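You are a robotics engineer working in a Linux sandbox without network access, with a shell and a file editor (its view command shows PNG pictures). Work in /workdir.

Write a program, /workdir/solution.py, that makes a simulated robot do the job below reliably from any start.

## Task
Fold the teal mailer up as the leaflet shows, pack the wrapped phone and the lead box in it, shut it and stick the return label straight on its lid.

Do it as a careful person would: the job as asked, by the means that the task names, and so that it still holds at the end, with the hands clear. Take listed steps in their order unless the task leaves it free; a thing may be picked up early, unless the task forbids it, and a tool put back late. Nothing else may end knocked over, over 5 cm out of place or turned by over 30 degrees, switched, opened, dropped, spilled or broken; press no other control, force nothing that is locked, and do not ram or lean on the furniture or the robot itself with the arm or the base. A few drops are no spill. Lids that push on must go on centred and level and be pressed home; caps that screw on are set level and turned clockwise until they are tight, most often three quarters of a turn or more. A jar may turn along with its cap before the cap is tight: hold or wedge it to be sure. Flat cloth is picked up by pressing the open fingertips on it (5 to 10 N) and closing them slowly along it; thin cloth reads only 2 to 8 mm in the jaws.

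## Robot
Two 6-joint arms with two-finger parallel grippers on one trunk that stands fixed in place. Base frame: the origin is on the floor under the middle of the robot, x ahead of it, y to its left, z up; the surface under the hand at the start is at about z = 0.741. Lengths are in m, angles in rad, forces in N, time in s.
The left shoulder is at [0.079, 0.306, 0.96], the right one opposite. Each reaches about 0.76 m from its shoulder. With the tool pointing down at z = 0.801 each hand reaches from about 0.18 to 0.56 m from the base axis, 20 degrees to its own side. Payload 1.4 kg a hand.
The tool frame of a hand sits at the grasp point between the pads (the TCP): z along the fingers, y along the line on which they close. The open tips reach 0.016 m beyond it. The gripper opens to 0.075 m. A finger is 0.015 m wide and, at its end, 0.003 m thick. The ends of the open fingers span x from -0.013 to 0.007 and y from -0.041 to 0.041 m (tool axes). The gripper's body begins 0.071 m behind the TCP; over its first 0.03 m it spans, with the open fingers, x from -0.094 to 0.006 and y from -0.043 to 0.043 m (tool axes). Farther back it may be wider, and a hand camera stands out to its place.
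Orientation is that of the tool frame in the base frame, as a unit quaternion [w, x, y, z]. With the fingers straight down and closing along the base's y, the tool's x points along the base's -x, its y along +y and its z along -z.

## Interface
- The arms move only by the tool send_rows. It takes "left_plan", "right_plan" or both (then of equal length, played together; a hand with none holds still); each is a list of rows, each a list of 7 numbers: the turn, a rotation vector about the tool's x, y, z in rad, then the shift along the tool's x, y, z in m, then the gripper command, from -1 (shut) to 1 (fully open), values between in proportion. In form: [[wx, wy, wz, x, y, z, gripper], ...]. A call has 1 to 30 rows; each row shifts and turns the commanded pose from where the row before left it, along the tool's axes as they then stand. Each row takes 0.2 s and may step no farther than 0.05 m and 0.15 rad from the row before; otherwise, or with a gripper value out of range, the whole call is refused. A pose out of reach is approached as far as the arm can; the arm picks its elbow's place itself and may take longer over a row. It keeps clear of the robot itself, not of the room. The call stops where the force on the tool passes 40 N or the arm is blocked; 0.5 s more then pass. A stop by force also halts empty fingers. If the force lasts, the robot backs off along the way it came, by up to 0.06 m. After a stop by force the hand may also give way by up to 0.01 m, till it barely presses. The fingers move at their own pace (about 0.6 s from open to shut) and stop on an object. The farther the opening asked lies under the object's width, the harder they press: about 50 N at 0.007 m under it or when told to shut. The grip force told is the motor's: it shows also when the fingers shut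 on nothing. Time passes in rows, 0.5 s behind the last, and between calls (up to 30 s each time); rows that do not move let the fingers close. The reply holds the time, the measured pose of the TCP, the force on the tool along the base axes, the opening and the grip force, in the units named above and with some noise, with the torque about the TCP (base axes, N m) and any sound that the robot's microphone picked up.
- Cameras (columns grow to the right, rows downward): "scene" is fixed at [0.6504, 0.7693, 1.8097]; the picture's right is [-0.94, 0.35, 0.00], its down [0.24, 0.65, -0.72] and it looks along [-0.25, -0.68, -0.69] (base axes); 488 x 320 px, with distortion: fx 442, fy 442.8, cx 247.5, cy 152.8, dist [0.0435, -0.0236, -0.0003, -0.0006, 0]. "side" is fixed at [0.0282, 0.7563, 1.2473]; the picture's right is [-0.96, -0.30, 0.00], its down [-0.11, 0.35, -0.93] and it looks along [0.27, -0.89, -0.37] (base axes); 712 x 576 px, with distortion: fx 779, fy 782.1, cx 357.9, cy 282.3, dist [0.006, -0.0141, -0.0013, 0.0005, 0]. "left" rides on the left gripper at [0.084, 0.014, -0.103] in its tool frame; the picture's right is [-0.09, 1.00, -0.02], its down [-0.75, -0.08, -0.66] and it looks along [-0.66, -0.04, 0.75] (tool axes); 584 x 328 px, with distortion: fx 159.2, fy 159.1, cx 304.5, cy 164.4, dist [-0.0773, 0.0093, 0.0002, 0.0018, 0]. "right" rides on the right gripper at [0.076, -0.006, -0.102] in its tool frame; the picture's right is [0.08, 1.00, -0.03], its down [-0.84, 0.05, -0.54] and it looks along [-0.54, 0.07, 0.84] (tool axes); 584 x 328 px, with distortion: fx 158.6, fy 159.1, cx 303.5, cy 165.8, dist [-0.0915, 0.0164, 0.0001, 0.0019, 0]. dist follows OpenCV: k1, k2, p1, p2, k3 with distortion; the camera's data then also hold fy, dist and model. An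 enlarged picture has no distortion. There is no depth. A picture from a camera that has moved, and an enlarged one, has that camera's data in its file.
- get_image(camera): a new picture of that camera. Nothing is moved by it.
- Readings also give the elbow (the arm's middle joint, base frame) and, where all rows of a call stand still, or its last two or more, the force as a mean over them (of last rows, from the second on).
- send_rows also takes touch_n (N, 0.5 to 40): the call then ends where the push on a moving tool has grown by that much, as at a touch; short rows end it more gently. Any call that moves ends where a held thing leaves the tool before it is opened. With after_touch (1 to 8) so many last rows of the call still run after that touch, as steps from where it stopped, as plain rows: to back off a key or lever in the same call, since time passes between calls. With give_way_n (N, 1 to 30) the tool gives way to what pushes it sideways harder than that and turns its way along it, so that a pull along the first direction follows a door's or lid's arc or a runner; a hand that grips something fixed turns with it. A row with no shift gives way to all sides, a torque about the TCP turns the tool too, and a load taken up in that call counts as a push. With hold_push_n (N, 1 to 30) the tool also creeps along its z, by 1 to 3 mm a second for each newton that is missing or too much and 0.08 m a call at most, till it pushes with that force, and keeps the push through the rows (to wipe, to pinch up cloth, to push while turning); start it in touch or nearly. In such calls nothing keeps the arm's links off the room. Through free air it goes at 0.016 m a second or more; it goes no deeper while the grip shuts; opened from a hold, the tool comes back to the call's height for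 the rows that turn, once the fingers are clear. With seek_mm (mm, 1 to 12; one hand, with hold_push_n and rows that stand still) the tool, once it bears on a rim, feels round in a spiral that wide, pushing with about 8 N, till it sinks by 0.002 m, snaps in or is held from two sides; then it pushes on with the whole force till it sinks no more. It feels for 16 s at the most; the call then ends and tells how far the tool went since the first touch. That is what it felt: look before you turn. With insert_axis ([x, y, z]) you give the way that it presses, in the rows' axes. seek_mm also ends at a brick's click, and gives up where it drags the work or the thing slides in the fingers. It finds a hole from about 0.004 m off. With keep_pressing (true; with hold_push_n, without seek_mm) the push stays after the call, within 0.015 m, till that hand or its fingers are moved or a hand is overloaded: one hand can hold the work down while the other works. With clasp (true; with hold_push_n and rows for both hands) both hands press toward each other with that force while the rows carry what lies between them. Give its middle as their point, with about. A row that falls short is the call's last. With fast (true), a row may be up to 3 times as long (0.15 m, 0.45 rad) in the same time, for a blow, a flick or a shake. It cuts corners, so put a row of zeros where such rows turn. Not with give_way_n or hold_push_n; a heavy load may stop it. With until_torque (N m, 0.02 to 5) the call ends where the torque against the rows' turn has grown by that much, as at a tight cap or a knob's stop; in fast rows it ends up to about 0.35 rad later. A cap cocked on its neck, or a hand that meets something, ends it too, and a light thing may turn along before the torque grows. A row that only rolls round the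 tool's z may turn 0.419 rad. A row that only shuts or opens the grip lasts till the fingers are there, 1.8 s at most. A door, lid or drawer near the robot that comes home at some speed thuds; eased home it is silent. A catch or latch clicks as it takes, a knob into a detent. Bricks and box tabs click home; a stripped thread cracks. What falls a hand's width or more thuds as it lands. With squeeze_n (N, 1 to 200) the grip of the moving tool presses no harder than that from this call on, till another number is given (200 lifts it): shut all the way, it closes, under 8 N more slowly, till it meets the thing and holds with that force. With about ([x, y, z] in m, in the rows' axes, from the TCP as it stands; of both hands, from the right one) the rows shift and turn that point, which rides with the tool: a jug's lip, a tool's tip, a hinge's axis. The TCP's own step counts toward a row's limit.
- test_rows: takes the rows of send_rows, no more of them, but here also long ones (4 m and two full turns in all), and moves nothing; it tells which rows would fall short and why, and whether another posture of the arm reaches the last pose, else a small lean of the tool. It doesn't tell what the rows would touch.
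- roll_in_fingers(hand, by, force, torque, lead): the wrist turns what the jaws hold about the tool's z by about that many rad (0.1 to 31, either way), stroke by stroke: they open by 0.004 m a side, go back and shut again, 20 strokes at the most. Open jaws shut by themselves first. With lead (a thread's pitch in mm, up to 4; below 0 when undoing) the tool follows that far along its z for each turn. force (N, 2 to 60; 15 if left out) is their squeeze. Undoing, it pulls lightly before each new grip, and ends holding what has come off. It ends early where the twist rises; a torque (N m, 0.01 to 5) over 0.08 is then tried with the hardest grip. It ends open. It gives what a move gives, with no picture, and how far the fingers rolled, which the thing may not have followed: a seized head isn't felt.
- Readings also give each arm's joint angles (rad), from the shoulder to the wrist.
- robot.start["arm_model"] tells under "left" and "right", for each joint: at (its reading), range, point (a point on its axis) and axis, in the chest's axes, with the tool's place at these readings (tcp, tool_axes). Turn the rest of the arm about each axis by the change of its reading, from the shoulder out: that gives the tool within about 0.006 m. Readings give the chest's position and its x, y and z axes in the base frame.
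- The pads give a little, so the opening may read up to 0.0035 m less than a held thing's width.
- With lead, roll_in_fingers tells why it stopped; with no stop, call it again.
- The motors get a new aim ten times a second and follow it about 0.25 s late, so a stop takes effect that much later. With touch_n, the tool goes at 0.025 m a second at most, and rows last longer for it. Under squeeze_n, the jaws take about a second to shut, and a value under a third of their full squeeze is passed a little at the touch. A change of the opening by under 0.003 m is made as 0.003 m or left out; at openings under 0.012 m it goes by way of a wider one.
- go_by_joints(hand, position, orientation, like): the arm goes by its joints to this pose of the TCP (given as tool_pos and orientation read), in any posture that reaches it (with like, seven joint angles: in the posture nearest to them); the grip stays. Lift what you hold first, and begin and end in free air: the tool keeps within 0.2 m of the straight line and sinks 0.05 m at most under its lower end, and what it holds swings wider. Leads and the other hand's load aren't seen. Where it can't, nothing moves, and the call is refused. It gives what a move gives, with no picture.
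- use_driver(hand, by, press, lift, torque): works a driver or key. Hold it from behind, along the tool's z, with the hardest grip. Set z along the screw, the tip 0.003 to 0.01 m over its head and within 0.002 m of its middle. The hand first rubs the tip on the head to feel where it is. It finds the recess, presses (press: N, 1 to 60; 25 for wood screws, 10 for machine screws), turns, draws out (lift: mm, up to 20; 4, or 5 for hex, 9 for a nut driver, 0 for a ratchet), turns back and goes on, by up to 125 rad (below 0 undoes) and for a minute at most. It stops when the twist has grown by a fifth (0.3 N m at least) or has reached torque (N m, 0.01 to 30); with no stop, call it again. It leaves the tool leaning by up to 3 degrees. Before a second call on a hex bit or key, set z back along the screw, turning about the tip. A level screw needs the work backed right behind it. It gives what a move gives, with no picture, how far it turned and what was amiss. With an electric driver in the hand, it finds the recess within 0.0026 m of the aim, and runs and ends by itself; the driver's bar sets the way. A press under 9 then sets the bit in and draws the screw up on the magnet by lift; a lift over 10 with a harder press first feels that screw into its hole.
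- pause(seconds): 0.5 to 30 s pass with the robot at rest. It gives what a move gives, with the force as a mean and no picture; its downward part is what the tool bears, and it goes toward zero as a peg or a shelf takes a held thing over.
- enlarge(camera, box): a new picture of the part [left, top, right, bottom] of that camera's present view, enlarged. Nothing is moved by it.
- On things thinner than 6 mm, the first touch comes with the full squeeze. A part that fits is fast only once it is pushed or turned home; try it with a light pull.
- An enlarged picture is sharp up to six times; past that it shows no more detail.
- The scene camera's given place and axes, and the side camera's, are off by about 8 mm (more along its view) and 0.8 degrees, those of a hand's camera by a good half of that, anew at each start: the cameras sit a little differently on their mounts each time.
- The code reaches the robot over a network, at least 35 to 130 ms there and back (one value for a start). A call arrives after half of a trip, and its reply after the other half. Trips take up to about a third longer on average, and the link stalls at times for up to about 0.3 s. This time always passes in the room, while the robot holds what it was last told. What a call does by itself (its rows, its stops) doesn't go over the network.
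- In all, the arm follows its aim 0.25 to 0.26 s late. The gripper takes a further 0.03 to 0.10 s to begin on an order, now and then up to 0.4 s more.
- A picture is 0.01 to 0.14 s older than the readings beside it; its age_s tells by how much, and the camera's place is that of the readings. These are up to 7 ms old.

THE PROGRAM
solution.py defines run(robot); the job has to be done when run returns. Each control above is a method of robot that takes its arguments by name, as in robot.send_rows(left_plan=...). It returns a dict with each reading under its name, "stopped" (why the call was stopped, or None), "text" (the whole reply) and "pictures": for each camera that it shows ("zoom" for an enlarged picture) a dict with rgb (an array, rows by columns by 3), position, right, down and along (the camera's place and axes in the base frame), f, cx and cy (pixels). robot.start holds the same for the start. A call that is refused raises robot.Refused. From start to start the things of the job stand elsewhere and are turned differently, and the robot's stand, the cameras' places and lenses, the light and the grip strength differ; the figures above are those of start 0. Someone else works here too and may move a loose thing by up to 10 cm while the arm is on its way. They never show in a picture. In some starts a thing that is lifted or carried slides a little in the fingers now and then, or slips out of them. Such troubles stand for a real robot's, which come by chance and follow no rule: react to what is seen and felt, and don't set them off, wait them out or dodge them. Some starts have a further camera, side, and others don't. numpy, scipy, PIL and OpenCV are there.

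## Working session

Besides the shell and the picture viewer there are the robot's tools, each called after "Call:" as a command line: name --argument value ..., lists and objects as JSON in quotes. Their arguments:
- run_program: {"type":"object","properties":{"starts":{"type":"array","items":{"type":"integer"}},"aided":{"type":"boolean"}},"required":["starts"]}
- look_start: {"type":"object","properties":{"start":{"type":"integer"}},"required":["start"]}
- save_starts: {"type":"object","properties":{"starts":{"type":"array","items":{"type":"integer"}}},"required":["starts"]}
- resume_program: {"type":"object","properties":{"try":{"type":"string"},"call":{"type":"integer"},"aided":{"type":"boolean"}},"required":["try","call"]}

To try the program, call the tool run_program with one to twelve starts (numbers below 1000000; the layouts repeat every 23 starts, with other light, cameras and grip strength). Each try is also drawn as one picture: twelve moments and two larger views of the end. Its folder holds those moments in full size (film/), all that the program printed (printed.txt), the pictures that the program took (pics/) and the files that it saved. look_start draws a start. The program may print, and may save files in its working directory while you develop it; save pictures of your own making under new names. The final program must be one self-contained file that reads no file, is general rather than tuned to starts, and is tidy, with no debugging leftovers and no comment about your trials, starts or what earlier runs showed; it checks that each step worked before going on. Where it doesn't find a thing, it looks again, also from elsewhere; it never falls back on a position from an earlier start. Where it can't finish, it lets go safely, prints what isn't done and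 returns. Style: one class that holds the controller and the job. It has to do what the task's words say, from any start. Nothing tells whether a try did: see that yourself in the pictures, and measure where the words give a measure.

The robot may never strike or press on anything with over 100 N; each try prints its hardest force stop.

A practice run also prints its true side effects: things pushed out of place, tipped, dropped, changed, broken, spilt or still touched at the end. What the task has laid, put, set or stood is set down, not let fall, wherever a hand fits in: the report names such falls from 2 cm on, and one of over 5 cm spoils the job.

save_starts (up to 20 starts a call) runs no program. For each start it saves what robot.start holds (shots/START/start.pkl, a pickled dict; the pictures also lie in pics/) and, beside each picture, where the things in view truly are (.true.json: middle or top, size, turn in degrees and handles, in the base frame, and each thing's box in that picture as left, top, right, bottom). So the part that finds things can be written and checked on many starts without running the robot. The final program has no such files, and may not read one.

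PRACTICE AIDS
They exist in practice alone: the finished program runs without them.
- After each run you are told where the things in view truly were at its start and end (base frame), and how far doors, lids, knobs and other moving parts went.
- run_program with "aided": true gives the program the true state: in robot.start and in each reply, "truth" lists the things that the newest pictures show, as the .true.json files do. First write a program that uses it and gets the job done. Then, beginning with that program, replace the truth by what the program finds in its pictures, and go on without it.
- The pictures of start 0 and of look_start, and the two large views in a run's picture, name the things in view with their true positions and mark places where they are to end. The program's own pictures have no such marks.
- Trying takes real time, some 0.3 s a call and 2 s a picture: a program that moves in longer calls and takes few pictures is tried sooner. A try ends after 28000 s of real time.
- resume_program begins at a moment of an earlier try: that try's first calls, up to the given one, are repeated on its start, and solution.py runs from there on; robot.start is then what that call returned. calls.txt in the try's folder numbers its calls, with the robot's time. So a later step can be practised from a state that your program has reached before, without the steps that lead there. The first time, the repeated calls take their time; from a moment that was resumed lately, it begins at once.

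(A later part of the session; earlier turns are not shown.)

```bash
cd /workdir/src; cat d_things.py f_label.py
```

```text
    # ------------------------------------------------------------ loose things

    def spot(self, views, thing, around, half):
        """Poses of whatever looks like a thing's top, in a square around a point at that height."""
        steps = np.arange(-half, half + 1.0)
        grid = np.dstack([*np.meshgrid(steps, steps), np.zeros((len(steps),) * 2)]) + around
        rgb = np.max([self.sample(view.rgb, self.project(view, grid), 0) for view in views], axis=0)
        rgb = cv2.GaussianBlur(rgb, (0, 0), 0.7)
        mask = cv2.morphologyEx(thing.mark(rgb), cv2.MORPH_OPEN, np.ones((3, 3), np.uint8))
        found = []
        for contour in cv2.findContours(mask, cv2.RETR_LIST, cv2.CHAIN_APPROX_SIMPLE)[0]:
            middle, size, angle = cv2.minAreaRect(contour)
            misfit = (abs(np.sort(size)[::-1] - thing.mark_size) / np.sqrt(thing.mark_size)).max()
            if misfit < 1.7 and -cv2.contourArea(contour, True) > 0.55 * np.prod(size):
                place = around + np.r_[np.subtract(middle, half), 0]
                found.append((misfit, pose(place, rz(angle + 90 * (size[1] > size[0])))))
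        return [top for _, top in sorted(found, key=lambda pair: pair[0])]

    def survey(self, hand, things, rejected=()):
        """Look from one place after another till each thing has shown twice at a spot that is not a rejected one."""
        sightings = {thing: [] for thing in things}
        for looker, (x, y, height, out, back, roll) in product((hand, OTHER[hand]), LOOKOUTS):
            sign, table, height = SIDE[looker], self.box[2, 3] - CARD, height + things[0].size[2]
            axes = rz(-90) @ ry(sign * out) @ rx(back) @ rz(sign * roll) @ DOWN
            self.fly(looker, Aim(pose((x, -sign * y, table + height), axes), 0), height)
            views = [self.view(looker, corner=corner) for corner in product((-1, 1), repeat=2)]
            for thing, before in list(sightings.items()):
                found = self.spot(views, thing, np.array([500, -sign * 230, table + thing.size[2]]), 340)
                found = [top for top in found if all(norm((top - old)[:2, 3]) > 25 for old in rejected)]
                again = [top for top in found if any(norm((top - old)[:2, 3]) < 14 for old in before)]
                before += found
                if again:
                    self.places[thing] = again[0]
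                    del sightings[thing]
            if not sightings:
                return
        raise Unfinished("the " + " and the ".join(thing.name for thing in sightings) + " could not be found")

    def check_place(self, hand, thing):
        """Look closely at where a thing was; its shift since then, or None if it is gone."""
        old = self.places[thing]
        view = self.view(hand, apply(old, lattice((-100, -80, 0), (100, 80, 0), 100)))
        found = self.spot([view], thing, old[:3, 3], 150)
        if not found:
            return None
        turn = wrap(heading(found[0]) - heading(old), 180)
        self.places[thing] = pose(found[0][:3, 3], rz(heading(old) + turn))
        return norm((found[0] - old)[:2, 3]) + abs(turn)

    def plan_grasp(self, thing, goal):
        """The best way to carry a thing: its cost, the hand's pose against the thing, and the thing's last pose."""
        top, options = self.places[thing], []
        other = LEAD_BOX if thing is PHONE else PHONE
        for flip, pitch, tilt in product((0, 180), (0, -15, 15, -30, 30), (0, -10, 10)):
            grasp = pose((0, 0, 5 + abs(tilt) / 3 - thing.size[2]), rz(flip) @ rx(180 + tilt) @ ry(pitch))
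            cost = self.shortfall("left", top @ grasp) + abs(pitch) / 30 + abs(tilt) / 5
            if cost < 12:
                for end in (goal, goal @ pose(axes=rz(180))):
                    turn = abs(heading(inv(top) @ end))
                    options.append((cost + self.shortfall("left", end @ grasp) + turn / 200, grasp, end))
        shifted = [(cost + abs(shift) / 20, pose((shift, 0, 0)) @ grasp, end)
                   for cost, grasp, end in options for shift in (0, -15, 15, -28, 28)]
        cramped = [max(0, 8 - clearance(self.bulk(Aim(top @ grasp, thing.size[1] + 17)), self.places[other], other.size))
                   for _, grasp, _ in shifted]
        return min([(cost + tight / 2, *rest) for (cost, *rest), tight in zip(shifted, cramped)],
                   key=lambda option: option[0], default=(np.inf, None, None))

    def slide_into_reach(self, thing):
        """Slide a thing that lies too far or too near to be grasped, with the fingertips on its top."""
        top = self.places[thing]
        away = (top[:3, 3] - self.arms["left"].points[0]) * (1, 1, 0)
        bearing = np.degrees(np.arctan2(away[1], away[0]))
        spots = [pose(top[:3, 3], rz(bearing - 90) @ rx(lean) @ rz(roll) @ DOWN)
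                 for roll, lean in product((-90, 0, 90), (*range(20, 60, 5), 0, -20, -40))]
        spot = min(spots, key=lambda frame: round(self.shortfall("left", frame) + self.shortfall("left", raised(frame, 30))))
        shift = pose((70, 0, 0) if norm(away) < 300 else -away / norm(away) * np.clip(norm(away) - 470, 50, 130))
        self.fly("left", Aim(raised(spot, 25), 0), 70)
        self.move("left", spot, Aim(spot, 0, (0, 0, -7)), Aim(shift @ spot, 0, (0, 0, -7)), shift @ spot,
                  raised(shift @ spot, 60), speed=50)
        self.survey("left", [thing])

    def holds(self, thing):
        return abs(self.opening("left") - thing.size[1]) < 11

    def approach(self, thing, goal):
        """Bring the open hand over a thing; the grasp and the thing's last pose as planned, or None."""
        hand, hidden = "left", False
        for _ in range(5):
            top = self.places[thing]
            _, grasp, end = self.plan_grasp(thing, goal)
            if grasp is None:
                self.slide_into_reach(thing)
                continue
            self.fly(hand, Aim(top @ grasp @ pose((0, 0, -70)), OPEN), 110)
            shift = self.check_place(hand, thing)
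            if shift is None and not hidden:
                self.survey(hand, [thing])
                hidden = norm((top - self.places[thing])[:2, 3]) < 14
            elif shift is None or shift < 20:
                return grasp, end
        return None

    def pick_up(self, thing, goal):
        """Lift a thing just clear of the other one; the hand's pose against the thing at its goal, or None."""
        hand, plan = "left", self.approach(thing, goal)
        if plan is None:
            return None
        grasp, end = plan
        spot = self.places[thing] @ grasp
        self.move(hand, Aim(raised(spot, 30), thing.size[1] + 17))
        self.settle(hand, 2)
        self.move(hand, spot, speed=50)
        self.squeeze(hand, thing.squeeze, thing.size[1] - 18)
        self.wait(0.5)
        self.note('grasp', thing.name, untwist(grasp), self.opening(hand))
        if self.holds(thing):
            self.arms[hand].source = spot
            self.move(hand, raised(spot, LOW_CARRY), speed=120)
        if self.holds(thing):
            return inv(goal) @ end @ grasp
        self.open_and_find(thing)
        return None

    def open_and_find(self, thing):
        """Open and lift the left hand, and see where a thing lies now."""
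        self.release("left", OPEN)
        self.move("left", raised(self.arms["left"].goal, max(0, self.box[2, 3] + 90 - self.arms["left"].goal[2, 3])))
        if self.check_place("left", thing) is None:
            self.survey("left", [thing])

    def bring(self, thing, spot, height=LOW_CARRY):
        """Take the held thing over a place of the hand; False, with the thing found anew, if it has slipped out."""
        self.move("left", *[raised(frame, self.box[2, 3] + height + 5 - frame[2, 3])
                            for frame in (self.arms["left"].goal, spot)], speed=120)
        self.settle("left", 2)
        if self.holds(thing):
            return True
        self.open_and_find(thing)
        return False

    def set_down(self, thing, goal, hold, slant=np.eye(4)):
        """Lower the held thing to its goal, let it go, and see where it lies."""
        hand = "left"
        self.move(hand, goal @ hold, speed=60)
        self.release(hand, min(OPEN, max(self.opening(hand), thing.size[1]) + 8))
        self.move(hand, raised(slant @ self.arms[hand].goal, 80))
        self.places[thing] = pose(goal[:3, 3], rz(heading(goal)))
        self.open_and_find(thing)

    def carry(self, thing, goal):
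        """Move a thing to another place on the table."""
        hold = self.pick_up(thing, goal)
        if hold is not None and self.bring(thing, goal @ hold):
            self.set_down(thing, goal, hold)

    def put_in(self, thing, level):
        """Lay a thing in the mailer with its top at a level: turned beside it, and on a slant that clears the lid."""
        goal = self.box @ pose((0, 7, level + thing.size[1] / 2 * sin(6)), rx(6))
        beside, slant = (self.box @ pose((u, -28, 0), rx(6)) @ inv(self.box) for u in (-250, 0))
        hold = self.pick_up(thing, goal)
        if hold is None:
            return
        source = self.arms["left"].source @ inv(hold)
        for offset, height in ((beside, LOW_CARRY), (slant, HIGH_CARRY)):
            if not self.bring(thing, offset @ goal @ hold, height):
                return
            if self.has_moved("right"):
                if self.bring(thing, source @ hold, height):
                    self.set_down(thing, source, hold)
                return
        self.set_down(thing, goal, hold, slant)

    def clear_away(self, left):
        """Set the phone and the lead box down beyond a line on the left."""
        self.survey("left", [PHONE, LEAD_BOX])
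        front = np.clip(self.box[0, 3] - 70, 310, 420)
        spots = lattice((front, left + 75, self.box[2, 3] - CARD), (front + 100, left + 175, self.box[2, 3] - CARD), 20)
        for _ in range(7):
            plans = []
            for thing, other in ((PHONE, LEAD_BOX), (LEAD_BOX, PHONE)):
                top = self.places[thing]
                if footprint(top, thing.size)[:, 1].min() < left - 10 or top[0, 3] > 560:
                    goals = [pose(spot + (0, 0, thing.size[2]), rz(90)) for spot in spots]
                    taken = np.vstack([footprint(self.places[other], other.size), self.outline()])
                    goal = min(goals, key=lambda goal: 20 * max(0, 35 - clearance(taken, goal, thing.size))
                               + goal[1, 3] + abs(goal[0, 3] - front - 100 * (thing is PHONE)) / 2)
                    plans.append((self.plan_grasp(thing, goal)[0] + top[0, 3] / 200, thing, goal))
            if not plans:
                return
            self.carry(*min(plans, key=lambda plan: plan[0])[1:])
            self.things()
        raise Unfinished("the phone and the lead box could not be moved off the blank")

    # ------------------------------------------------------------ the label

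    def fit_label(self, views, top, reach=12):
        """The pose near a guess at which the label's outline is palest inside, and the share of it that is."""
        rim = lattice((-30, -45, 0), (30, 45, 0), 3)
        outward = np.trunc(rim / (30, 45, 1))
        rim, outward = (part[abs(outward).sum(1) == 1] for part in (rim, outward))
        for reach in (reach, reach / 4, reach / 16):
            steps = np.linspace(-reach, reach, 11)
            tops = np.array([top @ pose((u, v, 0), rz(turn)) for u, v, turn in product(steps, repeat=3)])
            lines = np.array([rim + side * max(0.8, reach / 5) * outward for side in (-1, 1)])
            points = np.einsum("tij,snj->stni", tops[:, :3, :3], lines) + tops[:, None, :3, 3]
            shades = [self.sample(view.rgb[..., 0], self.project(view, points)) for view in views]
            contrast = np.nan_to_num([(inside - outside) / (inside + 10) for inside, outside in shades])
            best = contrast.clip(-0.1, 0.5).mean((0, 2)).argmax()
            top = tops[best]
        return top, (contrast[:, best].max(0) > 0.15).mean()

    def find_label(self):
        """The label's pose on its feeder, with v running from the free end into the feeder."""
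        doubted = []
        for _ in range(4):
            self.survey("right", [LABEL], doubted[1:])
            top = pose(self.places[LABEL][:3, 3], rz(wrap(heading(self.places[LABEL]), 180) - 90))
            above = [pose(top[:3, 3] + (-40, 0, 90), rz(-90) @ rx(back) @ DOWN) for back in (10, 0, 20, 30)]
            self.fly("right", Aim(min(above, key=lambda spot: round(self.shortfall("right", spot))), OPEN), 160)
            top, share = self.fit_label([self.view("right", footprint(top, (100, 130, 0)))], top)
            self.lerr(top, 'found %.2f' % share)
            if share > 0.6:
                return top
            doubted.append(self.places[LABEL])
        raise Unfinished("the return label's outline could not be made out")

    @staticmethod
    def on_label(top, grip, pitch, v=-33, w=0, gap=0):
        """An aim with the fingers above and below a label's near end; the grip is the hand's swing and roll."""
        return Aim(top @ pose((0, v, w), rx(90 - pitch) @ ry(grip[0]) @ rz(grip[1]) @ DOWN), gap)

    def pitches(self, top, grip, least):
        """The pitches, from the least up, at which the right hand reaches a label's near end."""
        return (pitch for pitch in range(least, 50, 5) if all(
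            self.shortfall("right", self.on_label(top, grip, pitch, v, w).pose) < 1 for v, w in ((-58, 0), (-33, 50))))

    def laying(self, top, grip, pitch, slope, lift=0):
        """An aim at which the pinched label slopes down to where its far end is to lie, or to a lift over that."""
        return self.on_label(top, grip, pitch, 45 - 78 * cos(slope), 78 * sin(slope) + lift)

    def plan_pinch(self, top):
        """The flattest grip and pitch with which the right hand gets to the label, and on to the lid."""
        goal, options = self.box @ LABEL_SEAT, []
        for grip in product((0, -15, 15, -30, 30, 45), (90, -90)):
            last = next(self.pitches(goal, grip, 20), None)
            options += [(max(15, first) + last / 2 + abs(grip[0]) / 8 - grip[1] / 30, grip, first, last)
                        for first in self.pitches(top, grip, 10) if last]
        for _, grip, first, last in sorted(options):
            way = self.flight(self.arms["right"].goal, self.on_label(top, grip, first, -60), 150)
            way += self.flight(self.on_label(top, grip, first).pose, self.on_label(goal, grip, last, -60), 155)
            if self.passable("right", way):
                return grip, first
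        raise Unfinished("the return label is out of reach")

    def take_label(self):
        """Pinch the label's free end and lift it off its feeder; the grip that holds it."""
        hand, top = "right", self.find_label()
        grip, pitch = self.plan_pinch(top)
        self.note('grip', grip, pitch)
        self.fly(hand, self.on_label(top, grip, pitch, -60, 0, 26), 150)
        self.settle(hand)
        self.move(hand, self.on_label(top, grip, pitch, gap=26), speed=30)
        self.settle(hand)
        self.grip(hand, 13)
        self.squeeze(hand, LABEL.squeeze)
        self.arms[hand].source = self.arms[hand].goal
        self.move(hand, self.on_label(top, grip, pitch, w=10), self.on_label(top, grip, pitch, -35, 60), speed=25)
        return grip

    def aim_label(self, grip):
        """Hang the label over the lid and see how it sits in the fingers; the pitch and the seat to aim for, or None."""
        source = self.arms["right"].goal
        for _ in range(3):
            goal = self.box @ LABEL_SEAT
            pitch = next(self.pitches(goal, grip, 20), 50)
            self.fly("right", self.laying(goal, grip, pitch, pitch + 8, 14), 155)
            self.settle("right")
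            self.fly("left", self.at("left", -60, 40, 150, 15, 0, 90, OPEN), 150)
            if not self.has_moved("left"):
                break
            self.ready("left")
            self.fly("right", Aim(source), 155)
            self.look(hands=["left"])
            self.put_in_place()
        hanging = goal @ pose((0, 45, 14), rx(-pitch - 8)) @ pose((0, -45, 1))
        seen, share = self.fit_label([self.view("left", footprint(hanging, (100, 130, 0)))], hanging)
        self.lab('hanging %d %.2f %s %.1f gap %.1f' % (pitch, share, (inv(hanging) @ seen)[:2, 3], heading(inv(hanging) @ seen), self.opening("right")));self.snap('left', footprint(hanging, (100, 130, 0)))
        return (pitch, goal @ inv(seen) @ hanging) if share > 0.45 else None

    def lay_label(self, grip, pitch, seat):
        """Lay the label on the lid from its far end, hold it while the fingers slide off, and press it all over."""
        def pad(v, w, force=0, gap=0, lean=(25, 0, 90)):
            return self.at("left", -LABEL_SEAT[0, 3], v, w, *lean, gap, push=(0, 0, -force))

        self.move("right", self.laying(seat, grip, pitch, pitch + 8, 14),
                  *[self.laying(seat, grip, pitch, slope) for slope in (pitch + 8, 18, 10, 3)], speed=15)
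        self.move("left", pad(35, 75))
        self.move("left", pad(35, 57), pad(35, 57, 3), pad(35, 66), pad(9, 66), pad(9, 57), pad(9, 57, 4), speed=30)
        self.lab('pressed')
        self.move("right", self.on_label(seat, grip, pitch, w=8))
        self.release("right", 13)
        self.move("right", self.on_label(seat, grip, pitch, -70, 11, 13), speed=15)
        self.ready("right")
        self.let_go("left")
        for gap, way in ((14, -1), (44, 1)):
            self.move("left", *[pad(v, w, force, gap, (0, 20, 0)) for v in way * np.arange(-40, 41, 10)
                                for w, force in ((68, 0), (57, 0), (57, 4), (57, 4), (68, 0))], speed=40)

    def stick_label(self):
        for _ in range(3):
            self.ready("left")
            grip = self.take_label()
            aim = self.aim_label(grip)
            if aim:
                return self.lay_label(grip, *aim)
        raise Unfinished("the return label could not be taken from its feeder")

    def inspect(self):
        """See that the lid is still shut and the label straight on it, and take the hands away."""
        self.fly("left", self.at("left", -20, 10, 130, 5, 22, 0, OPEN), 110)
        self.look(hands=["left"])
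        goal = self.box @ LABEL_SEAT
        seen, share = self.fit_label([self.view("left", footprint(goal, (100, 130, 0)))], goal)
        self.snap('left', footprint(goal, (200, 130, 0)))
        self.ready(*HANDS)
        self.look("lid")
        self.lab('end %.2f %s %.1f' % (share, (inv(goal) @ seen)[:2, 3], heading(inv(goal) @ seen)))
        if self.folds["lid"] < 85:
            raise Unfinished("the lid has sprung open")
        if share < 0.5 or distance(seen, goal) > 12:
            raise Unfinished("the return label does not lie straight on the lid")
```

```bash
mkdir -p /workdir/keep/src121 && cp /workdir/src/*.py /workdir/keep/src121/ && cp /workdir/solution.py /workdir/keep/final121.py; python3 -m pyflakes /workdir/solution.py 2>&1 | head
```

```text
python3.13: No module named pyflakes
```

Call:
run_program --starts '[115,117,121,123,125,128,129,130,134,135,136,137]'

```text
start 115: the program ran to its end; ended at 1293 s after 785 calls; force stops 0; side effects: none; picture: runs/121_start115/film.png
truly, at the start (base frame, m): teal mailer middle [0.268, -0.105, 0.742], turned -62.0 degrees; wrapped phone middle [0.499, 0.028, 0.751], turned -93.0 degrees; teal mailer inside top [0.271, -0.104, 0.743], turned -62.0 degrees; lead box middle [0.38, 0.076, 0.752], turned -162.0 degrees; return label middle [0.363, -0.404, 0.816], turned -117.0 degrees; teal mailer right wall top middle [0.338, -0.239, 0.742], turned to -0.0 degrees (shut 90.0, open 0.0); teal mailer right outer wall middle [0.323, -0.212, 0.742], turned to -0.0 degrees (shut 90.0, open 0.0); teal mailer right inner wall middle [0.352, -0.267, 0.742], turned to -0.0 degrees (shut 90.0, open 0.0); teal mailer right front ear middle [0.246, -0.244, 0.742], turned to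 -0.0 degrees (shut 90.0, open 0.0); teal mailer right back ear middle [0.394, -0.167, 0.742], turned to -0.0 degrees (shut 90.0, open 0.0); teal mailer front wall middle [0.193, -0.145, 0.742], turned to -0.0 degrees (shut 90.0, open 0.0); label feeder middle [0.396, -0.421, 0.778], turned -117.0 degrees; teal mailer back wall middle [0.343, -0.066, 0.742], turned to -0.0 degrees (shut 90.0, open 0.0); teal mailer right lid wing middle [0.467, -0.118, 0.742], turned to 0.0 degrees (shut 90.0, open 0.0); teal mailer lid middle [0.417, -0.027, 0.742], turned to -0.0 degrees (shut 90.0, open 0.0); green wide plug middle [0.26, -0.506, 0.745], turned 130.0 degrees
truly, at the end (base frame, m): teal mailer middle [0.428, 0.067, 0.742], turned -87.0 degrees; wrapped phone middle [0.436, 0.065, 0.751], turned -90.0 degrees; teal mailer inside top [0.432, 0.067, 0.743], turned -87.0 degrees; lead box middle [0.427, 0.068, 0.769], turned -85.0 degrees; return label middle [0.431, 0.056, 0.8], turned -85.0 degrees; teal mailer right wall top middle [0.433, -0.022, 0.8], turned to 89.3 degrees (shut 90.0, open 0.0); teal mailer left wall top middle [0.424, 0.156, 0.8], turned to 89.1 degrees (shut 90.0, open 0.0); teal mailer left front ear middle [0.392, 0.154, 0.77], turned to 89.5 degrees (shut 90.0, open 0.0); teal mailer right front ear middle [0.401, -0.023, 0.77], turned to 89.5 degrees (shut 90.0, open 0.0); teal mailer right outer wall middle [0.433, -0.024, 0.771], turned to 89.6 degrees (shut 90.0, open 0.0); teal mailer left outer wall middle [0.424, 0.158, 0.771], turned to 89.6 degrees (shut 90.0, open 0.0); teal mailer left lid wing middle [0.424, 0.149, 0.776], turned to 90.5 degrees (shut 90.0, open 0.0); teal mailer right lid wing middle [0.432, -0.014, 0.776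], turned to 93.0 degrees (shut 90.0, open 0.0); teal mailer right inner wall middle [0.433, -0.019, 0.771], turned to 90.7 degrees (shut 90.0, open 0.0); teal mailer left inner wall middle [0.424, 0.153, 0.771], turned to 90.8 degrees (shut 90.0, open 0.0); teal mailer right back ear middle [0.464, -0.02, 0.769], turned to 89.5 degrees (shut 90.0, open 0.0)
truly, parts that move: teal mailer right wall top turns from 90 (shut) to 0 (open) degrees: -0 at the start, -0 to 103.1 on the way, 89.3 at the end; teal mailer right outer wall turns from 90 (shut) to 0 (open) degrees: -0 at the start, -0 to 90.4 on the way, 89.6 at the end; teal mailer right inner wall turns from 90 (shut) to 0 (open) degrees: -0 at the start, -0 to 107 on the way, 90.7 at the end; teal mailer right front ear turns from 90 (shut) to 0 (open) degrees: -0 at the start, -18.8 to 153.4 on the way, 89.5 at the end; teal mailer right back ear turns from 90 (shut) to 0 (open) degrees: -0 at the start, -7.4 to 149 on the way, 89.5 at the end; teal mailer front wall turns from 90 (shut) to 0 (open) degrees: -0 at the start, -0 to 146.1 on the way, 89.4 at the end; teal mailer back wall turns from 90 (shut) to 0 (open) degrees: -0 at the start, -0 to 147.7 on the way, 91.1 at the end; teal mailer right lid wing turns from 90 (shut) to 0 (open) degrees: 0 at the start, -4.6 to 163.5 on the way, 93 at the end
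Stopped: the return label does not lie straight on the lid. Not done: check the parcel.

start 117: the program ran to its end; ended at 1204 s after 700 calls; force stops 0; side effects: none; picture: runs/121_start117/film.png
truly, at the start (base frame, m): teal mailer middle [0.339, -0.069, 0.731], turned -99.0 degrees; wrapped phone middle [0.61, 0.136, 0.739], turned 76.0 degrees; teal mailer inside top [0.343, -0.07, 0.732], turned -99.0 degrees; lead box middle [0.505, 0.141, 0.74], turned -33.0 degrees; return label middle [0.472, -0.371, 0.805], turned -109.0 degrees; teal mailer right outer wall middle [0.32, -0.187, 0.731], turned to -0.0 degrees (shut 90.0, open 0.0); teal mailer right wall top middle [0.315, -0.218, 0.731], turned to 0.0 degrees (shut 90.0, open 0.0); teal mailer right back ear middle [0.403, -0.194, 0.731], turned to 0.0 degrees (shut 90.0, open 0.0); teal mailer right inner wall middle [0.31, -0.249, 0.731], turned to 0.0 degrees (shut 90.0, open 0.0); teal mailer right front ear middle [0.238, -0.167, 0.731], turned to -0.0 degrees (shut 90.0, open 0.0); teal mailer back wall middle [0.423, -0.082, 0.731], turned to -0.0 degrees (shut 90.0, open 0.0); teal mailer right lid wing middle [0.491, -0.199, 0.731], turned to 0.0 degrees (shut 90.0, open 0.0); teal mailer front wall middle [0.255, -0.055, 0.731], turned to 0.0 degrees (shut 90.0, open 0.0); teal mailer lid middle [0.505, -0.096, 0.731], turned to -0.0 degrees (shut 90.0, open 0.0); label feeder middle [0.508, -0.383, 0.768], turned -109.0 degrees; teal mailer left back ear middle [0.439, 0.029, 0.731], turned to 0.0 degrees (shut 90.0, open 0.0)
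truly, at the end (base frame, m): teal mailer middle [0.431, 0.08, 0.731], turned -90.0 degrees; wrapped phone middle [0.439, 0.082, 0.74], turned 90.0 degrees; teal mailer inside top [0.435, 0.08, 0.732], turned -90.0 degrees; lead box middle [0.433, 0.087, 0.759], turned -90.0 degrees; return label middle [0.434, 0.06, 0.788], turned -90.0 degrees; teal mailer left wall top middle [0.432, 0.168, 0.789], turned to 88.3 degrees (shut 90.0, open 0.0); teal mailer right wall top middle [0.431, -0.009, 0.789], turned to 89.4 degrees (shut 90.0, open 0.0); teal mailer left front ear middle [0.4, 0.168, 0.759], turned to 89.5 degrees (shut 90.0, open 0.0); teal mailer right front ear middle [0.399, -0.009, 0.759], turned to 89.5 degrees (shut 90.0, open 0.0); teal mailer left outer wall middle [0.432, 0.171, 0.76], turned to 89.6 degrees (shut 90.0, open 0.0); teal mailer left lid wing middle [0.431, 0.162, 0.765], turned to 90.4 degrees (shut 90.0, open 0.0); teal mailer left inner wall middle [0.432, 0.166, 0.761], turned to 91.5 degrees (shut 90.0, open 0.0); teal mailer right outer wall middle [0.431, -0.011, 0.76], turned to 89.6 degrees (shut 90.0, open 0.0); teal mailer right lid wing middle [0.43, -0.003, 0.765], turned to 88.9 degrees (shut 90.0, open 0.0); teal mailer right inner wall middle [0.431, -0.007, 0.761], turned to 90.5 degrees (shut 90.0, open 0.0); teal mailer left back ear middle [0.463, 0.168, 0.758], turned to 89.5 degrees (shut 90.0, open 0.0)
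truly, parts that move: teal mailer right outer wall turns from 90 (shut) to 0 (open) degrees: -0 at the start, -0 to 90.4 on the way, 89.6 at the end; teal mailer right wall top turns from 90 (shut) to 0 (open) degrees: 0 at the start, 0 to 104.3 on the way, 89.4 at the end; teal mailer right back ear turns from 90 (shut) to 0 (open) degrees: 0 at the start, -9 to 150.2 on the way, 89.5 at the end; teal mailer right inner wall turns from 90 (shut) to 0 (open) degrees: 0 at the start, 0 to 105.4 on the way, 90.5 at the end; teal mailer right front ear turns from 90 (shut) to 0 (open) degrees: -0 at the start, -12.8 to 152.7 on the way, 89.5 at the end; teal mailer back wall turns from 90 (shut) to 0 (open) degrees: -0 at the start, -0 to 150.9 on the way, 90.7 at the end; teal mailer right lid wing turns from 90 (shut) to 0 (open) degrees: 0 at the start, -3.7 to 155.6 on the way, 88.9 at the end; teal mailer front wall turns from 90 (shut) to 0 (open) degrees: 0 at the start, 0 to 144.1 on the way, 89.4 at the end
The mailer is folded, packed, shut and labelled.

start 121: the program ran to its end; ended at 1280 s after 778 calls; force stops 0; side effects: none; picture: runs/121_start121/film.png
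truly, at the start (base frame, m): teal mailer middle [0.282, -0.002, 0.741], turned -67.0 degrees; wrapped phone middle [0.457, 0.21, 0.749], turned -155.0 degrees; teal mailer inside top [0.285, -0.001, 0.742], turned -67.0 degrees; lead box middle [0.293, 0.234, 0.75], turned -77.0 degrees; return label middle [0.497, -0.329, 0.815], turned -93.0 degrees; teal mailer right wall top middle [0.34, -0.142, 0.741], turned to -0.0 degrees (shut 90.0, open 0.0); teal mailer right outer wall middle [0.328, -0.113, 0.741], turned to -0.0 degrees (shut 90.0, open 0.0); teal mailer right inner wall middle [0.352, -0.17, 0.741], turned to -0.0 degrees (shut 90.0, open 0.0); teal mailer left lid wing middle [0.398, 0.16, 0.741], turned to -0.0 degrees (shut 90.0, open 0.0); teal mailer right front ear middle [0.249, -0.139, 0.741], turned to -0.0 degrees (shut 90.0, open 0.0); teal mailer left back ear middle [0.315, 0.134, 0.741], turned to 0.0 degrees (shut 90.0, open 0.0); teal mailer right back ear middle [0.402, -0.074, 0.741], turned to -0.0 degrees (shut 90.0, open 0.0); teal mailer left wall top middle [0.223, 0.137, 0.741], turned to 0.0 degrees (shut 90.0, open 0.0); teal mailer left inner wall middle [0.211, 0.166, 0.741], turned to 0.0 degrees (shut 90.0, open 0.0); teal mailer left outer wall middle [0.235, 0.108, 0.741], turned to 0.0 degrees (shut 90.0, open 0.0); teal mailer front wall middle [0.204, -0.035, 0.741], turned to 0.0 degrees (shut 90.0, open 0.0)
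truly, at the end (base frame, m): teal mailer middle [0.428, 0.077, 0.74], turned -91.0 degrees; wrapped phone middle [0.431, 0.081, 0.75], turned -92.0 degrees; teal mailer inside top [0.432, 0.077, 0.741], turned -91.0 degrees; lead box middle [0.421, 0.079, 0.769], turned -99.0 degrees; return label middle [0.424, 0.055, 0.797], turned -90.0 degrees; teal mailer left wall top middle [0.43, 0.165, 0.798], turned to 91.8 degrees (shut 90.0, open 0.0); teal mailer right wall top middle [0.427, -0.012, 0.799], turned to 88.5 degrees (shut 90.0, open 0.0); teal mailer left front ear middle [0.398, 0.166, 0.768], turned to 89.5 degrees (shut 90.0, open 0.0); teal mailer right front ear middle [0.395, -0.011, 0.768], turned to 89.5 degrees (shut 90.0, open 0.0); teal mailer left outer wall middle [0.43, 0.168, 0.77], turned to 89.6 degrees (shut 90.0, open 0.0); teal mailer right outer wall middle [0.427, -0.014, 0.77], turned to 89.6 degrees (shut 90.0, open 0.0); teal mailer left lid wing middle [0.429, 0.16, 0.775], turned to 88.3 degrees (shut 90.0, open 0.0); teal mailer right lid wing middle [0.426, -0.006, 0.775], turned to 88.3 degrees (shut 90.0, open 0.0); teal mailer left inner wall middle [0.43, 0.163, 0.77], turned to 88.1 degrees (shut 90.0, open 0.0); teal mailer right inner wall middle [0.427, -0.009, 0.77], turned to 91.5 degrees (shut 90.0, open 0.0); teal mailer left back ear middle [0.461, 0.165, 0.768], turned to 89.5 degrees (shut 90.0, open 0.0)
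truly, parts that move: teal mailer right wall top turns from 90 (shut) to 0 (open) degrees: -0 at the start, -0 to 101.4 on the way, 88.5 at the end; teal mailer right outer wall turns from 90 (shut) to 0 (open) degrees: -0 at the start, -0 to 90.5 on the way, 89.6 at the end; teal mailer right inner wall turns from 90 (shut) to 0 (open) degrees: -0 at the start, -0 to 107.8 on the way, 91.5 at the end; teal mailer left lid wing turns from 90 (shut) to 0 (open) degrees: -0 at the start, -28.5 to 157.8 on the way, 88.3 at the end; teal mailer right front ear turns from 90 (shut) to 0 (open) degrees: -0 at the start, -21.2 to 154.4 on the way, 89.5 at the end; teal mailer left back ear turns from 90 (shut) to 0 (open) degrees: 0 at the start, -19.2 to 151.7 on the way, 89.5 at the end; teal mailer right back ear turns from 90 (shut) to 0 (open) degrees: -0 at the start, -8.5 to 153.2 on the way, 89.5 at the end; teal mailer left wall top turns from 90 (shut) to 0 (open) degrees: 0 at the start, 0 to 101.1 on the way, 91.8 at the end
The mailer is folded, packed, shut and labelled.

start 123: the program ran to its end; ended at 1229 s after 724 calls; force stops 0; side effects: none; picture: runs/121_start123/film.png
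truly, at the start (base frame, m): teal mailer middle [0.427, 0.056, 0.742], turned -88.0 degrees; wrapped phone middle [0.575, 0.261, 0.75], turned -164.0 degrees; teal mailer inside top [0.431, 0.057, 0.743], turned -88.0 degrees; lead box middle [0.397, 0.365, 0.751], turned -67.0 degrees; return label middle [0.566, -0.201, 0.816], turned -99.0 degrees; teal mailer left front ear middle [0.34, 0.166, 0.742], turned to -0.0 degrees (shut 90.0, open 0.0); teal mailer left inner wall middle [0.421, 0.238, 0.742], turned to 0.0 degrees (shut 90.0, open 0.0); teal mailer left wall top middle [0.422, 0.208, 0.742], turned to 0.0 degrees (shut 90.0, open 0.0); teal mailer left outer wall middle [0.423, 0.176, 0.742], turned to -0.0 degrees (shut 90.0, open 0.0); teal mailer right front ear middle [0.348, -0.06, 0.742], turned to -0.0 degrees (shut 90.0, open 0.0); teal mailer front wall middle [0.343, 0.053, 0.742], turned to 0.0 degrees (shut 90.0, open 0.0); teal mailer right outer wall middle [0.432, -0.064, 0.742], turned to -0.0 degrees (shut 90.0, open 0.0); teal mailer right wall top middle [0.433, -0.095, 0.742], turned to 0.0 degrees (shut 90.0, open 0.0); teal mailer left back ear middle [0.506, 0.172, 0.742], turned to 0.0 degrees (shut 90.0, open 0.0); teal mailer right inner wall middle [0.434, -0.126, 0.742], turned to 0.0 degrees (shut 90.0, open 0.0); teal mailer back wall middle [0.512, 0.06, 0.742], turned to -0.0 degrees (shut 90.0, open 0.0)
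truly, at the end (base frame, m): teal mailer middle [0.418, 0.109, 0.742], turned -91.0 degrees; wrapped phone middle [0.424, 0.104, 0.752], turned -92.0 degrees; teal mailer inside top [0.422, 0.109, 0.743], turned -91.0 degrees; lead box middle [0.423, 0.111, 0.77], turned -91.0 degrees; return label middle [0.418, 0.092, 0.799], turned -91.0 degrees; teal mailer right wall top middle [0.416, 0.02, 0.8], turned to 89.0 degrees (shut 90.0, open 0.0); teal mailer left wall top middle [0.42, 0.197, 0.8], turned to 88.9 degrees (shut 90.0, open 0.0); teal mailer right front ear middle [0.384, 0.021, 0.77], turned to 89.5 degrees (shut 90.0, open 0.0); teal mailer left front ear middle [0.389, 0.198, 0.77], turned to 89.5 degrees (shut 90.0, open 0.0); teal mailer right outer wall middle [0.416, 0.018, 0.771], turned to 89.6 degrees (shut 90.0, open 0.0); teal mailer left outer wall middle [0.42, 0.2, 0.771], turned to 89.6 degrees (shut 90.0, open 0.0); teal mailer right lid wing middle [0.415, 0.026, 0.776], turned to 90.3 degrees (shut 90.0, open 0.0); teal mailer left lid wing middle [0.42, 0.191, 0.776], turned to 91.1 degrees (shut 90.0, open 0.0); teal mailer right inner wall middle [0.416, 0.022, 0.772], turned to 91.0 degrees (shut 90.0, open 0.0); teal mailer left inner wall middle [0.42, 0.195, 0.772], turned to 91.1 degrees (shut 90.0, open 0.0); teal mailer right back ear middle [0.447, 0.019, 0.769], turned to 89.5 degrees (shut 90.0, open 0.0)
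truly, parts that move: teal mailer left front ear turns from 90 (shut) to 0 (open) degrees: -0 at the start, -10.5 to 152.9 on the way, 89.5 at the end; teal mailer left inner wall turns from 90 (shut) to 0 (open) degrees: 0 at the start, 0 to 103.4 on the way, 91.1 at the end; teal mailer left wall top turns from 90 (shut) to 0 (open) degrees: 0 at the start, 0 to 102.8 on the way, 88.9 at the end; teal mailer left outer wall turns from 90 (shut) to 0 (open) degrees: -0 at the start, -0 to 90.5 on the way, 89.6 at the end; teal mailer right front ear turns from 90 (shut) to 0 (open) degrees: -0 at the start, -10.5 to 152.1 on the way, 89.5 at the end; teal mailer front wall turns from 90 (shut) to 0 (open) degrees: 0 at the start, 0 to 142.9 on the way, 89.4 at the end; teal mailer right outer wall turns from 90 (shut) to 0 (open) degrees: -0 at the start, -0.2 to 90.4 on the way, 89.6 at the end; teal mailer right wall top turns from 90 (shut) to 0 (open) degrees: 0 at the start, 0 to 103.5 on the way, 89 at the end
The mailer is folded, packed, shut and labelled.

start 125: the program ran to its end; ended at 1213 s after 728 calls; force stops 0; side effects: none; picture: runs/121_start125/film.png
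truly, at the start (base frame, m): teal mailer middle [0.239, -0.046, 0.75], turned -109.0 degrees; wrapped phone middle [0.479, 0.112, 0.757], turned 96.0 degrees; teal mailer inside top [0.243, -0.047, 0.751], turned -109.0 degrees; lead box middle [0.39, 0.148, 0.759], turned -112.0 degrees; return label middle [0.481, -0.386, 0.824], turned -92.0 degrees; teal mailer right lid wing middle [0.366, -0.2, 0.75], turned to 0.0 degrees (shut 90.0, open 0.0); teal mailer right back ear middle [0.281, -0.18, 0.75], turned to 0.0 degrees (shut 90.0, open 0.0); teal mailer lid middle [0.399, -0.101, 0.75], turned to -0.0 degrees (shut 90.0, open 0.0); teal mailer back wall middle [0.32, -0.074, 0.75], turned to -0.0 degrees (shut 90.0, open 0.0); teal mailer right outer wall middle [0.2, -0.159, 0.75], turned to -0.0 degrees (shut 90.0, open 0.0); teal mailer right wall top middle [0.189, -0.188, 0.75], turned to 0.0 degrees (shut 90.0, open 0.0); teal mailer tuck flap middle [0.475, -0.128, 0.75], turned to -0.0 degrees (shut 90.0, open 0.0); teal mailer right inner wall middle [0.179, -0.218, 0.75], turned to 0.0 degrees (shut 90.0, open 0.0); teal mailer left lid wing middle [0.435, -0.004, 0.75], turned to 0.0 degrees (shut 90.0, open 0.0); teal mailer left back ear middle [0.355, 0.033, 0.75], turned to 0.0 degrees (shut 90.0, open 0.0); label feeder middle [0.519, -0.388, 0.786], turned -92.0 degrees
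truly, at the end (base frame, m): teal mailer middle [0.407, 0.069, 0.749], turned -95.0 degrees; wrapped phone middle [0.419, 0.071, 0.759], turned 79.0 degrees; teal mailer inside top [0.411, 0.069, 0.75], turned -95.0 degrees; lead box middle [0.412, 0.073, 0.778], turned -95.0 degrees; return label middle [0.406, 0.049, 0.807], turned -94.0 degrees; teal mailer left wall top middle [0.415, 0.158, 0.808], turned to 89.0 degrees (shut 90.0, open 0.0); teal mailer right wall top middle [0.4, -0.019, 0.808], turned to 90.0 degrees (shut 90.0, open 0.0); teal mailer left front ear middle [0.383, 0.16, 0.777], turned to 89.5 degrees (shut 90.0, open 0.0); teal mailer right front ear middle [0.369, -0.017, 0.777], turned to 89.5 degrees (shut 90.0, open 0.0); teal mailer left outer wall middle [0.415, 0.16, 0.779], turned to 89.6 degrees (shut 90.0, open 0.0); teal mailer right outer wall middle [0.4, -0.022, 0.779], turned to 89.6 degrees (shut 90.0, open 0.0); teal mailer left lid wing middle [0.414, 0.151, 0.784], turned to 90.4 degrees (shut 90.0, open 0.0); teal mailer left inner wall middle [0.414, 0.155, 0.779], turned to 91.0 degrees (shut 90.0, open 0.0); teal mailer right lid wing middle [0.4, -0.013, 0.784], turned to 90.7 degrees (shut 90.0, open 0.0); teal mailer right inner wall middle [0.4, -0.017, 0.779], turned to 90.0 degrees (shut 90.0, open 0.0); teal mailer left back ear middle [0.445, 0.155, 0.777], turned to 89.5 degrees (shut 90.0, open 0.0)
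truly, parts that move: teal mailer right lid wing turns from 90 (shut) to 0 (open) degrees: 0 at the start, -4.6 to 159.1 on the way, 90.7 at the end; teal mailer right back ear turns from 90 (shut) to 0 (open) degrees: 0 at the start, -9.1 to 149 on the way, 89.5 at the end; teal mailer lid turns from 90 (shut) to 0 (open) degrees: -0 at the start, -8.8 to 91.5 on the way, 91.5 at the end; teal mailer back wall turns from 90 (shut) to 0 (open) degrees: -0 at the start, -0 to 150.8 on the way, 90.7 at the end; teal mailer right outer wall turns from 90 (shut) to 0 (open) degrees: -0 at the start, -0 to 90.4 on the way, 89.6 at the end; teal mailer right wall top turns from 90 (shut) to 0 (open) degrees: 0 at the start, 0 to 103.5 on the way, 90 at the end; teal mailer tuck flap turns from 90 (shut) to 0 (open) degrees: -0 at the start, -6.4 to 120.2 on the way, 88 at the end; teal mailer right inner wall turns from 90 (shut) to 0 (open) degrees: 0 at the start, 0 to 107.6 on the way, 90 at the end
The mailer is folded, packed, shut and labelled.

start 128: the program ran to its end; ended at 1270 s after 730 calls; force stops 0; side effects: wrapped phone was dropped, not set down; wrapped phone was let fall 5 cm into its place; picture: runs/121_start128/film.png
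truly, at the start (base frame, m): teal mailer middle [0.369, -0.085, 0.74], turned -91.0 degrees; wrapped phone middle [0.63, 0.156, 0.747], turned -166.0 degrees; teal mailer inside top [0.373, -0.085, 0.741], turned -91.0 degrees; lead box middle [0.42, 0.243, 0.748], turned -94.0 degrees; return label middle [0.586, -0.318, 0.814], turned -114.0 degrees; teal mailer left inner wall middle [0.371, 0.097, 0.74], turned to 0.0 degrees (shut 90.0, open 0.0); teal mailer left wall top middle [0.371, 0.066, 0.74], turned to 0.0 degrees (shut 90.0, open 0.0); teal mailer left front ear middle [0.287, 0.029, 0.74], turned to -0.0 degrees (shut 90.0, open 0.0); teal mailer left outer wall middle [0.37, 0.035, 0.74], turned to -0.0 degrees (shut 90.0, open 0.0); teal mailer left back ear middle [0.453, 0.027, 0.74], turned to 0.0 degrees (shut 90.0, open 0.0); teal mailer front wall middle [0.284, -0.084, 0.74], turned to 0.0 degrees (shut 90.0, open 0.0); green wide plug middle [0.412, -0.484, 0.743], turned -176.0 degrees; green small plug middle [0.447, -0.534, 0.743], turned -166.0 degrees; teal mailer left lid wing middle [0.54, 0.017, 0.74], turned to 0.0 degrees (shut 90.0, open 0.0); teal mailer back wall middle [0.454, -0.086, 0.74], turned to -0.0 degrees (shut 90.0, open 0.0); teal mailer right inner wall middle [0.366, -0.267, 0.74], turned to 0.0 degrees (shut 90.0, open 0.0)
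truly, at the end (base frame, m): teal mailer middle [0.436, 0.087, 0.74], turned -93.0 degrees; wrapped phone middle [0.445, 0.09, 0.749], turned -92.0 degrees; teal mailer inside top [0.44, 0.086, 0.741], turned -93.0 degrees; lead box middle [0.43, 0.1, 0.767], turned -104.0 degrees; return label middle [0.439, 0.067, 0.797], turned -94.0 degrees; teal mailer left wall top middle [0.441, 0.175, 0.798], turned to 88.9 degrees (shut 90.0, open 0.0); teal mailer right wall top middle [0.431, -0.002, 0.798], turned to 89.5 degrees (shut 90.0, open 0.0); teal mailer left front ear middle [0.41, 0.177, 0.767], turned to 89.5 degrees (shut 90.0, open 0.0); teal mailer right front ear middle [0.4, 0.0, 0.767], turned to 89.5 degrees (shut 90.0, open 0.0); teal mailer left outer wall middle [0.441, 0.178, 0.769], turned to 89.6 degrees (shut 90.0, open 0.0); teal mailer left lid wing middle [0.441, 0.169, 0.774], turned to 91.0 degrees (shut 90.0, open 0.0); teal mailer left inner wall middle [0.441, 0.173, 0.769], turned to 90.9 degrees (shut 90.0, open 0.0); teal mailer right outer wall middle [0.431, -0.004, 0.769], turned to 89.6 degrees (shut 90.0, open 0.0); teal mailer right lid wing middle [0.431, 0.004, 0.774], turned to 88.7 degrees (shut 90.0, open 0.0); teal mailer right inner wall middle [0.432, 0.001, 0.769], turned to 90.4 degrees (shut 90.0, open 0.0); teal mailer left back ear middle [0.472, 0.173, 0.767], turned to 89.5 degrees (shut 90.0, open 0.0)
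truly, parts that move: teal mailer left inner wall turns from 90 (shut) to 0 (open) degrees: 0 at the start, 0 to 108.8 on the way, 90.9 at the end; teal mailer left wall top turns from 90 (shut) to 0 (open) degrees: 0 at the start, 0 to 101.9 on the way, 88.9 at the end; teal mailer left front ear turns from 90 (shut) to 0 (open) degrees: -0 at the start, -24.6 to 149 on the way, 89.5 at the end; teal mailer left outer wall turns from 90 (shut) to 0 (open) degrees: -0 at the start, -0 to 90.4 on the way, 89.6 at the end; teal mailer left back ear turns from 90 (shut) to 0 (open) degrees: 0 at the start, -18.5 to 153.3 on the way, 89.5 at the end; teal mailer front wall turns from 90 (shut) to 0 (open) degrees: 0 at the start, 0 to 148.1 on the way, 89.4 at the end; teal mailer left lid wing turns from 90 (shut) to 0 (open) degrees: 0 at the start, -26.3 to 159.5 on the way, 91 at the end; teal mailer back wall turns from 90 (shut) to 0 (open) degrees: -0 at the start, -0 to 148.3 on the way, 90.7 at the end
The mailer is folded, packed, shut and labelled.

start 129: the program ran to its end; ended at 1178 s after 697 calls; force stops 0; side effects: none; picture: runs/121_start129/film.png
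truly, at the start (base frame, m): teal mailer middle [0.36, -0.04, 0.737], turned -100.0 degrees; wrapped phone middle [0.601, 0.161, 0.744], turned -140.0 degrees; teal mailer inside top [0.364, -0.041, 0.738], turned -100.0 degrees; lead box middle [0.392, 0.243, 0.745], turned -154.0 degrees; return label middle [0.521, -0.296, 0.811], turned -110.0 degrees; teal mailer right outer wall middle [0.339, -0.159, 0.737], turned to -0.0 degrees (shut 90.0, open 0.0); teal mailer right wall top middle [0.334, -0.189, 0.737], turned to 0.0 degrees (shut 90.0, open 0.0); teal mailer right inner wall middle [0.329, -0.22, 0.737], turned to 0.0 degrees (shut 90.0, open 0.0); teal mailer right back ear middle [0.423, -0.166, 0.737], turned to 0.0 degrees (shut 90.0, open 0.0); teal mailer right front ear middle [0.258, -0.137, 0.737], turned to -0.0 degrees (shut 90.0, open 0.0); teal mailer back wall middle [0.444, -0.055, 0.737], turned to -0.0 degrees (shut 90.0, open 0.0); teal mailer right lid wing middle [0.51, -0.172, 0.737], turned to 0.0 degrees (shut 90.0, open 0.0); teal mailer front wall middle [0.277, -0.026, 0.737], turned to 0.0 degrees (shut 90.0, open 0.0); teal mailer lid middle [0.526, -0.07, 0.737], turned to -0.0 degrees (shut 90.0, open 0.0); label feeder middle [0.557, -0.309, 0.773], turned -110.0 degrees; teal mailer left outer wall middle [0.381, 0.078, 0.737], turned to -0.0 degrees (shut 90.0, open 0.0)
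truly, at the end (base frame, m): teal mailer middle [0.419, 0.113, 0.737], turned -90.0 degrees; wrapped phone middle [0.421, 0.118, 0.746], turned -90.0 degrees; teal mailer inside top [0.423, 0.113, 0.738], turned -90.0 degrees; lead box middle [0.422, 0.118, 0.764], turned -90.0 degrees; return label middle [0.42, 0.098, 0.794], turned -90.0 degrees; teal mailer right wall top middle [0.419, 0.024, 0.795], turned to 88.4 degrees (shut 90.0, open 0.0); teal mailer left wall top middle [0.419, 0.202, 0.795], turned to 87.7 degrees (shut 90.0, open 0.0); teal mailer right front ear middle [0.387, 0.025, 0.764], turned to 89.5 degrees (shut 90.0, open 0.0); teal mailer left front ear middle [0.388, 0.202, 0.764], turned to 89.5 degrees (shut 90.0, open 0.0); teal mailer right outer wall middle [0.419, 0.022, 0.766], turned to 89.6 degrees (shut 90.0, open 0.0); teal mailer left outer wall middle [0.419, 0.204, 0.766], turned to 89.6 degrees (shut 90.0, open 0.0); teal mailer right lid wing middle [0.418, 0.031, 0.771], turned to 91.7 degrees (shut 90.0, open 0.0); teal mailer right inner wall middle [0.419, 0.027, 0.766], turned to 91.5 degrees (shut 90.0, open 0.0); teal mailer left lid wing middle [0.419, 0.195, 0.771], turned to 91.8 degrees (shut 90.0, open 0.0); teal mailer left inner wall middle [0.419, 0.199, 0.766], turned to 92.3 degrees (shut 90.0, open 0.0); teal mailer right back ear middle [0.45, 0.024, 0.764], turned to 89.5 degrees (shut 90.0, open 0.0)
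truly, parts that move: teal mailer right outer wall turns from 90 (shut) to 0 (open) degrees: -0 at the start, -0 to 90.4 on the way, 89.6 at the end; teal mailer right wall top turns from 90 (shut) to 0 (open) degrees: 0 at the start, 0 to 103.4 on the way, 88.4 at the end; teal mailer right inner wall turns from 90 (shut) to 0 (open) degrees: 0 at the start, 0 to 106.4 on the way, 91.5 at the end; teal mailer right back ear turns from 90 (shut) to 0 (open) degrees: 0 at the start, -7.2 to 149.9 on the way, 89.5 at the end; teal mailer right front ear turns from 90 (shut) to 0 (open) degrees: -0 at the start, -13.9 to 150.2 on the way, 89.5 at the end; teal mailer back wall turns from 90 (shut) to 0 (open) degrees: -0 at the start, -0 to 150.4 on the way, 90.7 at the end; teal mailer right lid wing turns from 90 (shut) to 0 (open) degrees: 0 at the start, -3.3 to 162.5 on the way, 91.7 at the end; teal mailer front wall turns from 90 (shut) to 0 (open) degrees: 0 at the start, 0 to 144.6 on the way, 89.5 at the end
The mailer is folded, packed, shut and labelled.

start 130: the program ran to its end; ended at 1154 s after 677 calls; force stops 0; side effects: none; picture: runs/121_start130/film.png
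truly, at the start (base frame, m): teal mailer middle [0.271, -0.124, 0.732], turned -86.0 degrees; wrapped phone middle [0.458, 0.111, 0.739], turned -6.0 degrees; teal mailer inside top [0.275, -0.124, 0.733], turned -86.0 degrees; lead box middle [0.359, 0.219, 0.741], turned -130.0 degrees; return label middle [0.378, -0.382, 0.806], turned -110.0 degrees; teal mailer right back ear middle [0.363, -0.23, 0.732], turned to 0.0 degrees (shut 90.0, open 0.0); teal mailer right outer wall middle [0.28, -0.244, 0.732], turned to -0.0 degrees (shut 90.0, open 0.0); teal mailer right wall top middle [0.283, -0.275, 0.732], turned to 0.0 degrees (shut 90.0, open 0.0); teal mailer right inner wall middle [0.285, -0.306, 0.732], turned to 0.0 degrees (shut 90.0, open 0.0); teal mailer back wall middle [0.356, -0.118, 0.732], turned to -0.0 degrees (shut 90.0, open 0.0); teal mailer right lid wing middle [0.449, -0.215, 0.732], turned to 0.0 degrees (shut 90.0, open 0.0); teal mailer left inner wall middle [0.257, 0.058, 0.732], turned to 0.0 degrees (shut 90.0, open 0.0); teal mailer left wall top middle [0.259, 0.027, 0.732], turned to 0.0 degrees (shut 90.0, open 0.0); teal mailer right front ear middle [0.197, -0.243, 0.732], turned to -0.0 degrees (shut 90.0, open 0.0); teal mailer left back ear middle [0.345, -0.005, 0.732], turned to 0.0 degrees (shut 90.0, open 0.0); teal mailer lid middle [0.439, -0.111, 0.732], turned to -0.0 degrees (shut 90.0, open 0.0)
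truly, at the end (base frame, m): teal mailer middle [0.421, 0.07, 0.732], turned -93.0 degrees; wrapped phone middle [0.424, 0.073, 0.741], turned -93.0 degrees; teal mailer inside top [0.425, 0.069, 0.733], turned -93.0 degrees; lead box middle [0.421, 0.073, 0.76], turned -92.0 degrees; return label middle [0.424, 0.051, 0.789], turned -92.0 degrees; teal mailer right wall top middle [0.417, -0.019, 0.79], turned to 89.1 degrees (shut 90.0, open 0.0); teal mailer left wall top middle [0.425, 0.158, 0.79], turned to 88.2 degrees (shut 90.0, open 0.0); teal mailer left front ear middle [0.394, 0.16, 0.759], turned to 89.5 degrees (shut 90.0, open 0.0); teal mailer right front ear middle [0.385, -0.017, 0.759], turned to 89.5 degrees (shut 90.0, open 0.0); teal mailer right outer wall middle [0.416, -0.021, 0.761], turned to 89.6 degrees (shut 90.0, open 0.0); teal mailer left outer wall middle [0.425, 0.161, 0.761], turned to 89.6 degrees (shut 90.0, open 0.0); teal mailer right lid wing middle [0.416, -0.013, 0.766], turned to 89.9 degrees (shut 90.0, open 0.0); teal mailer left lid wing middle [0.425, 0.152, 0.766], turned to 89.2 degrees (shut 90.0, open 0.0); teal mailer right inner wall middle [0.417, -0.016, 0.761], turned to 90.9 degrees (shut 90.0, open 0.0); teal mailer left inner wall middle [0.425, 0.156, 0.761], turned to 91.7 degrees (shut 90.0, open 0.0); teal mailer right back ear middle [0.448, -0.02, 0.759], turned to 89.5 degrees (shut 90.0, open 0.0)
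truly, parts that move: teal mailer right back ear turns from 90 (shut) to 0 (open) degrees: 0 at the start, -8.2 to 149.1 on the way, 89.5 at the end; teal mailer right outer wall turns from 90 (shut) to 0 (open) degrees: -0 at the start, -0 to 90.4 on the way, 89.6 at the end; teal mailer right wall top turns from 90 (shut) to 0 (open) degrees: 0 at the start, 0 to 103.7 on the way, 89.1 at the end; teal mailer right inner wall turns from 90 (shut) to 0 (open) degrees: 0 at the start, 0 to 106.5 on the way, 90.9 at the end; teal mailer back wall turns from 90 (shut) to 0 (open) degrees: -0 at the start, -0 to 150.5 on the way, 90.7 at the end; teal mailer right lid wing turns from 90 (shut) to 0 (open) degrees: 0 at the start, -4.3 to 157.7 on the way, 89.9 at the end; teal mailer left inner wall turns from 90 (shut) to 0 (open) degrees: 0 at the start, 0 to 105.2 on the way, 91.7 at the end; teal mailer left wall top turns from 90 (shut) to 0 (open) degrees: 0 at the start, 0 to 101.5 on the way, 88.2 at the end
The mailer is folded, packed, shut and labelled.

start 134: the program ran to its end; ended at 1156 s after 699 calls; force stops 0; side effects: none; picture: runs/121_start134/film.png
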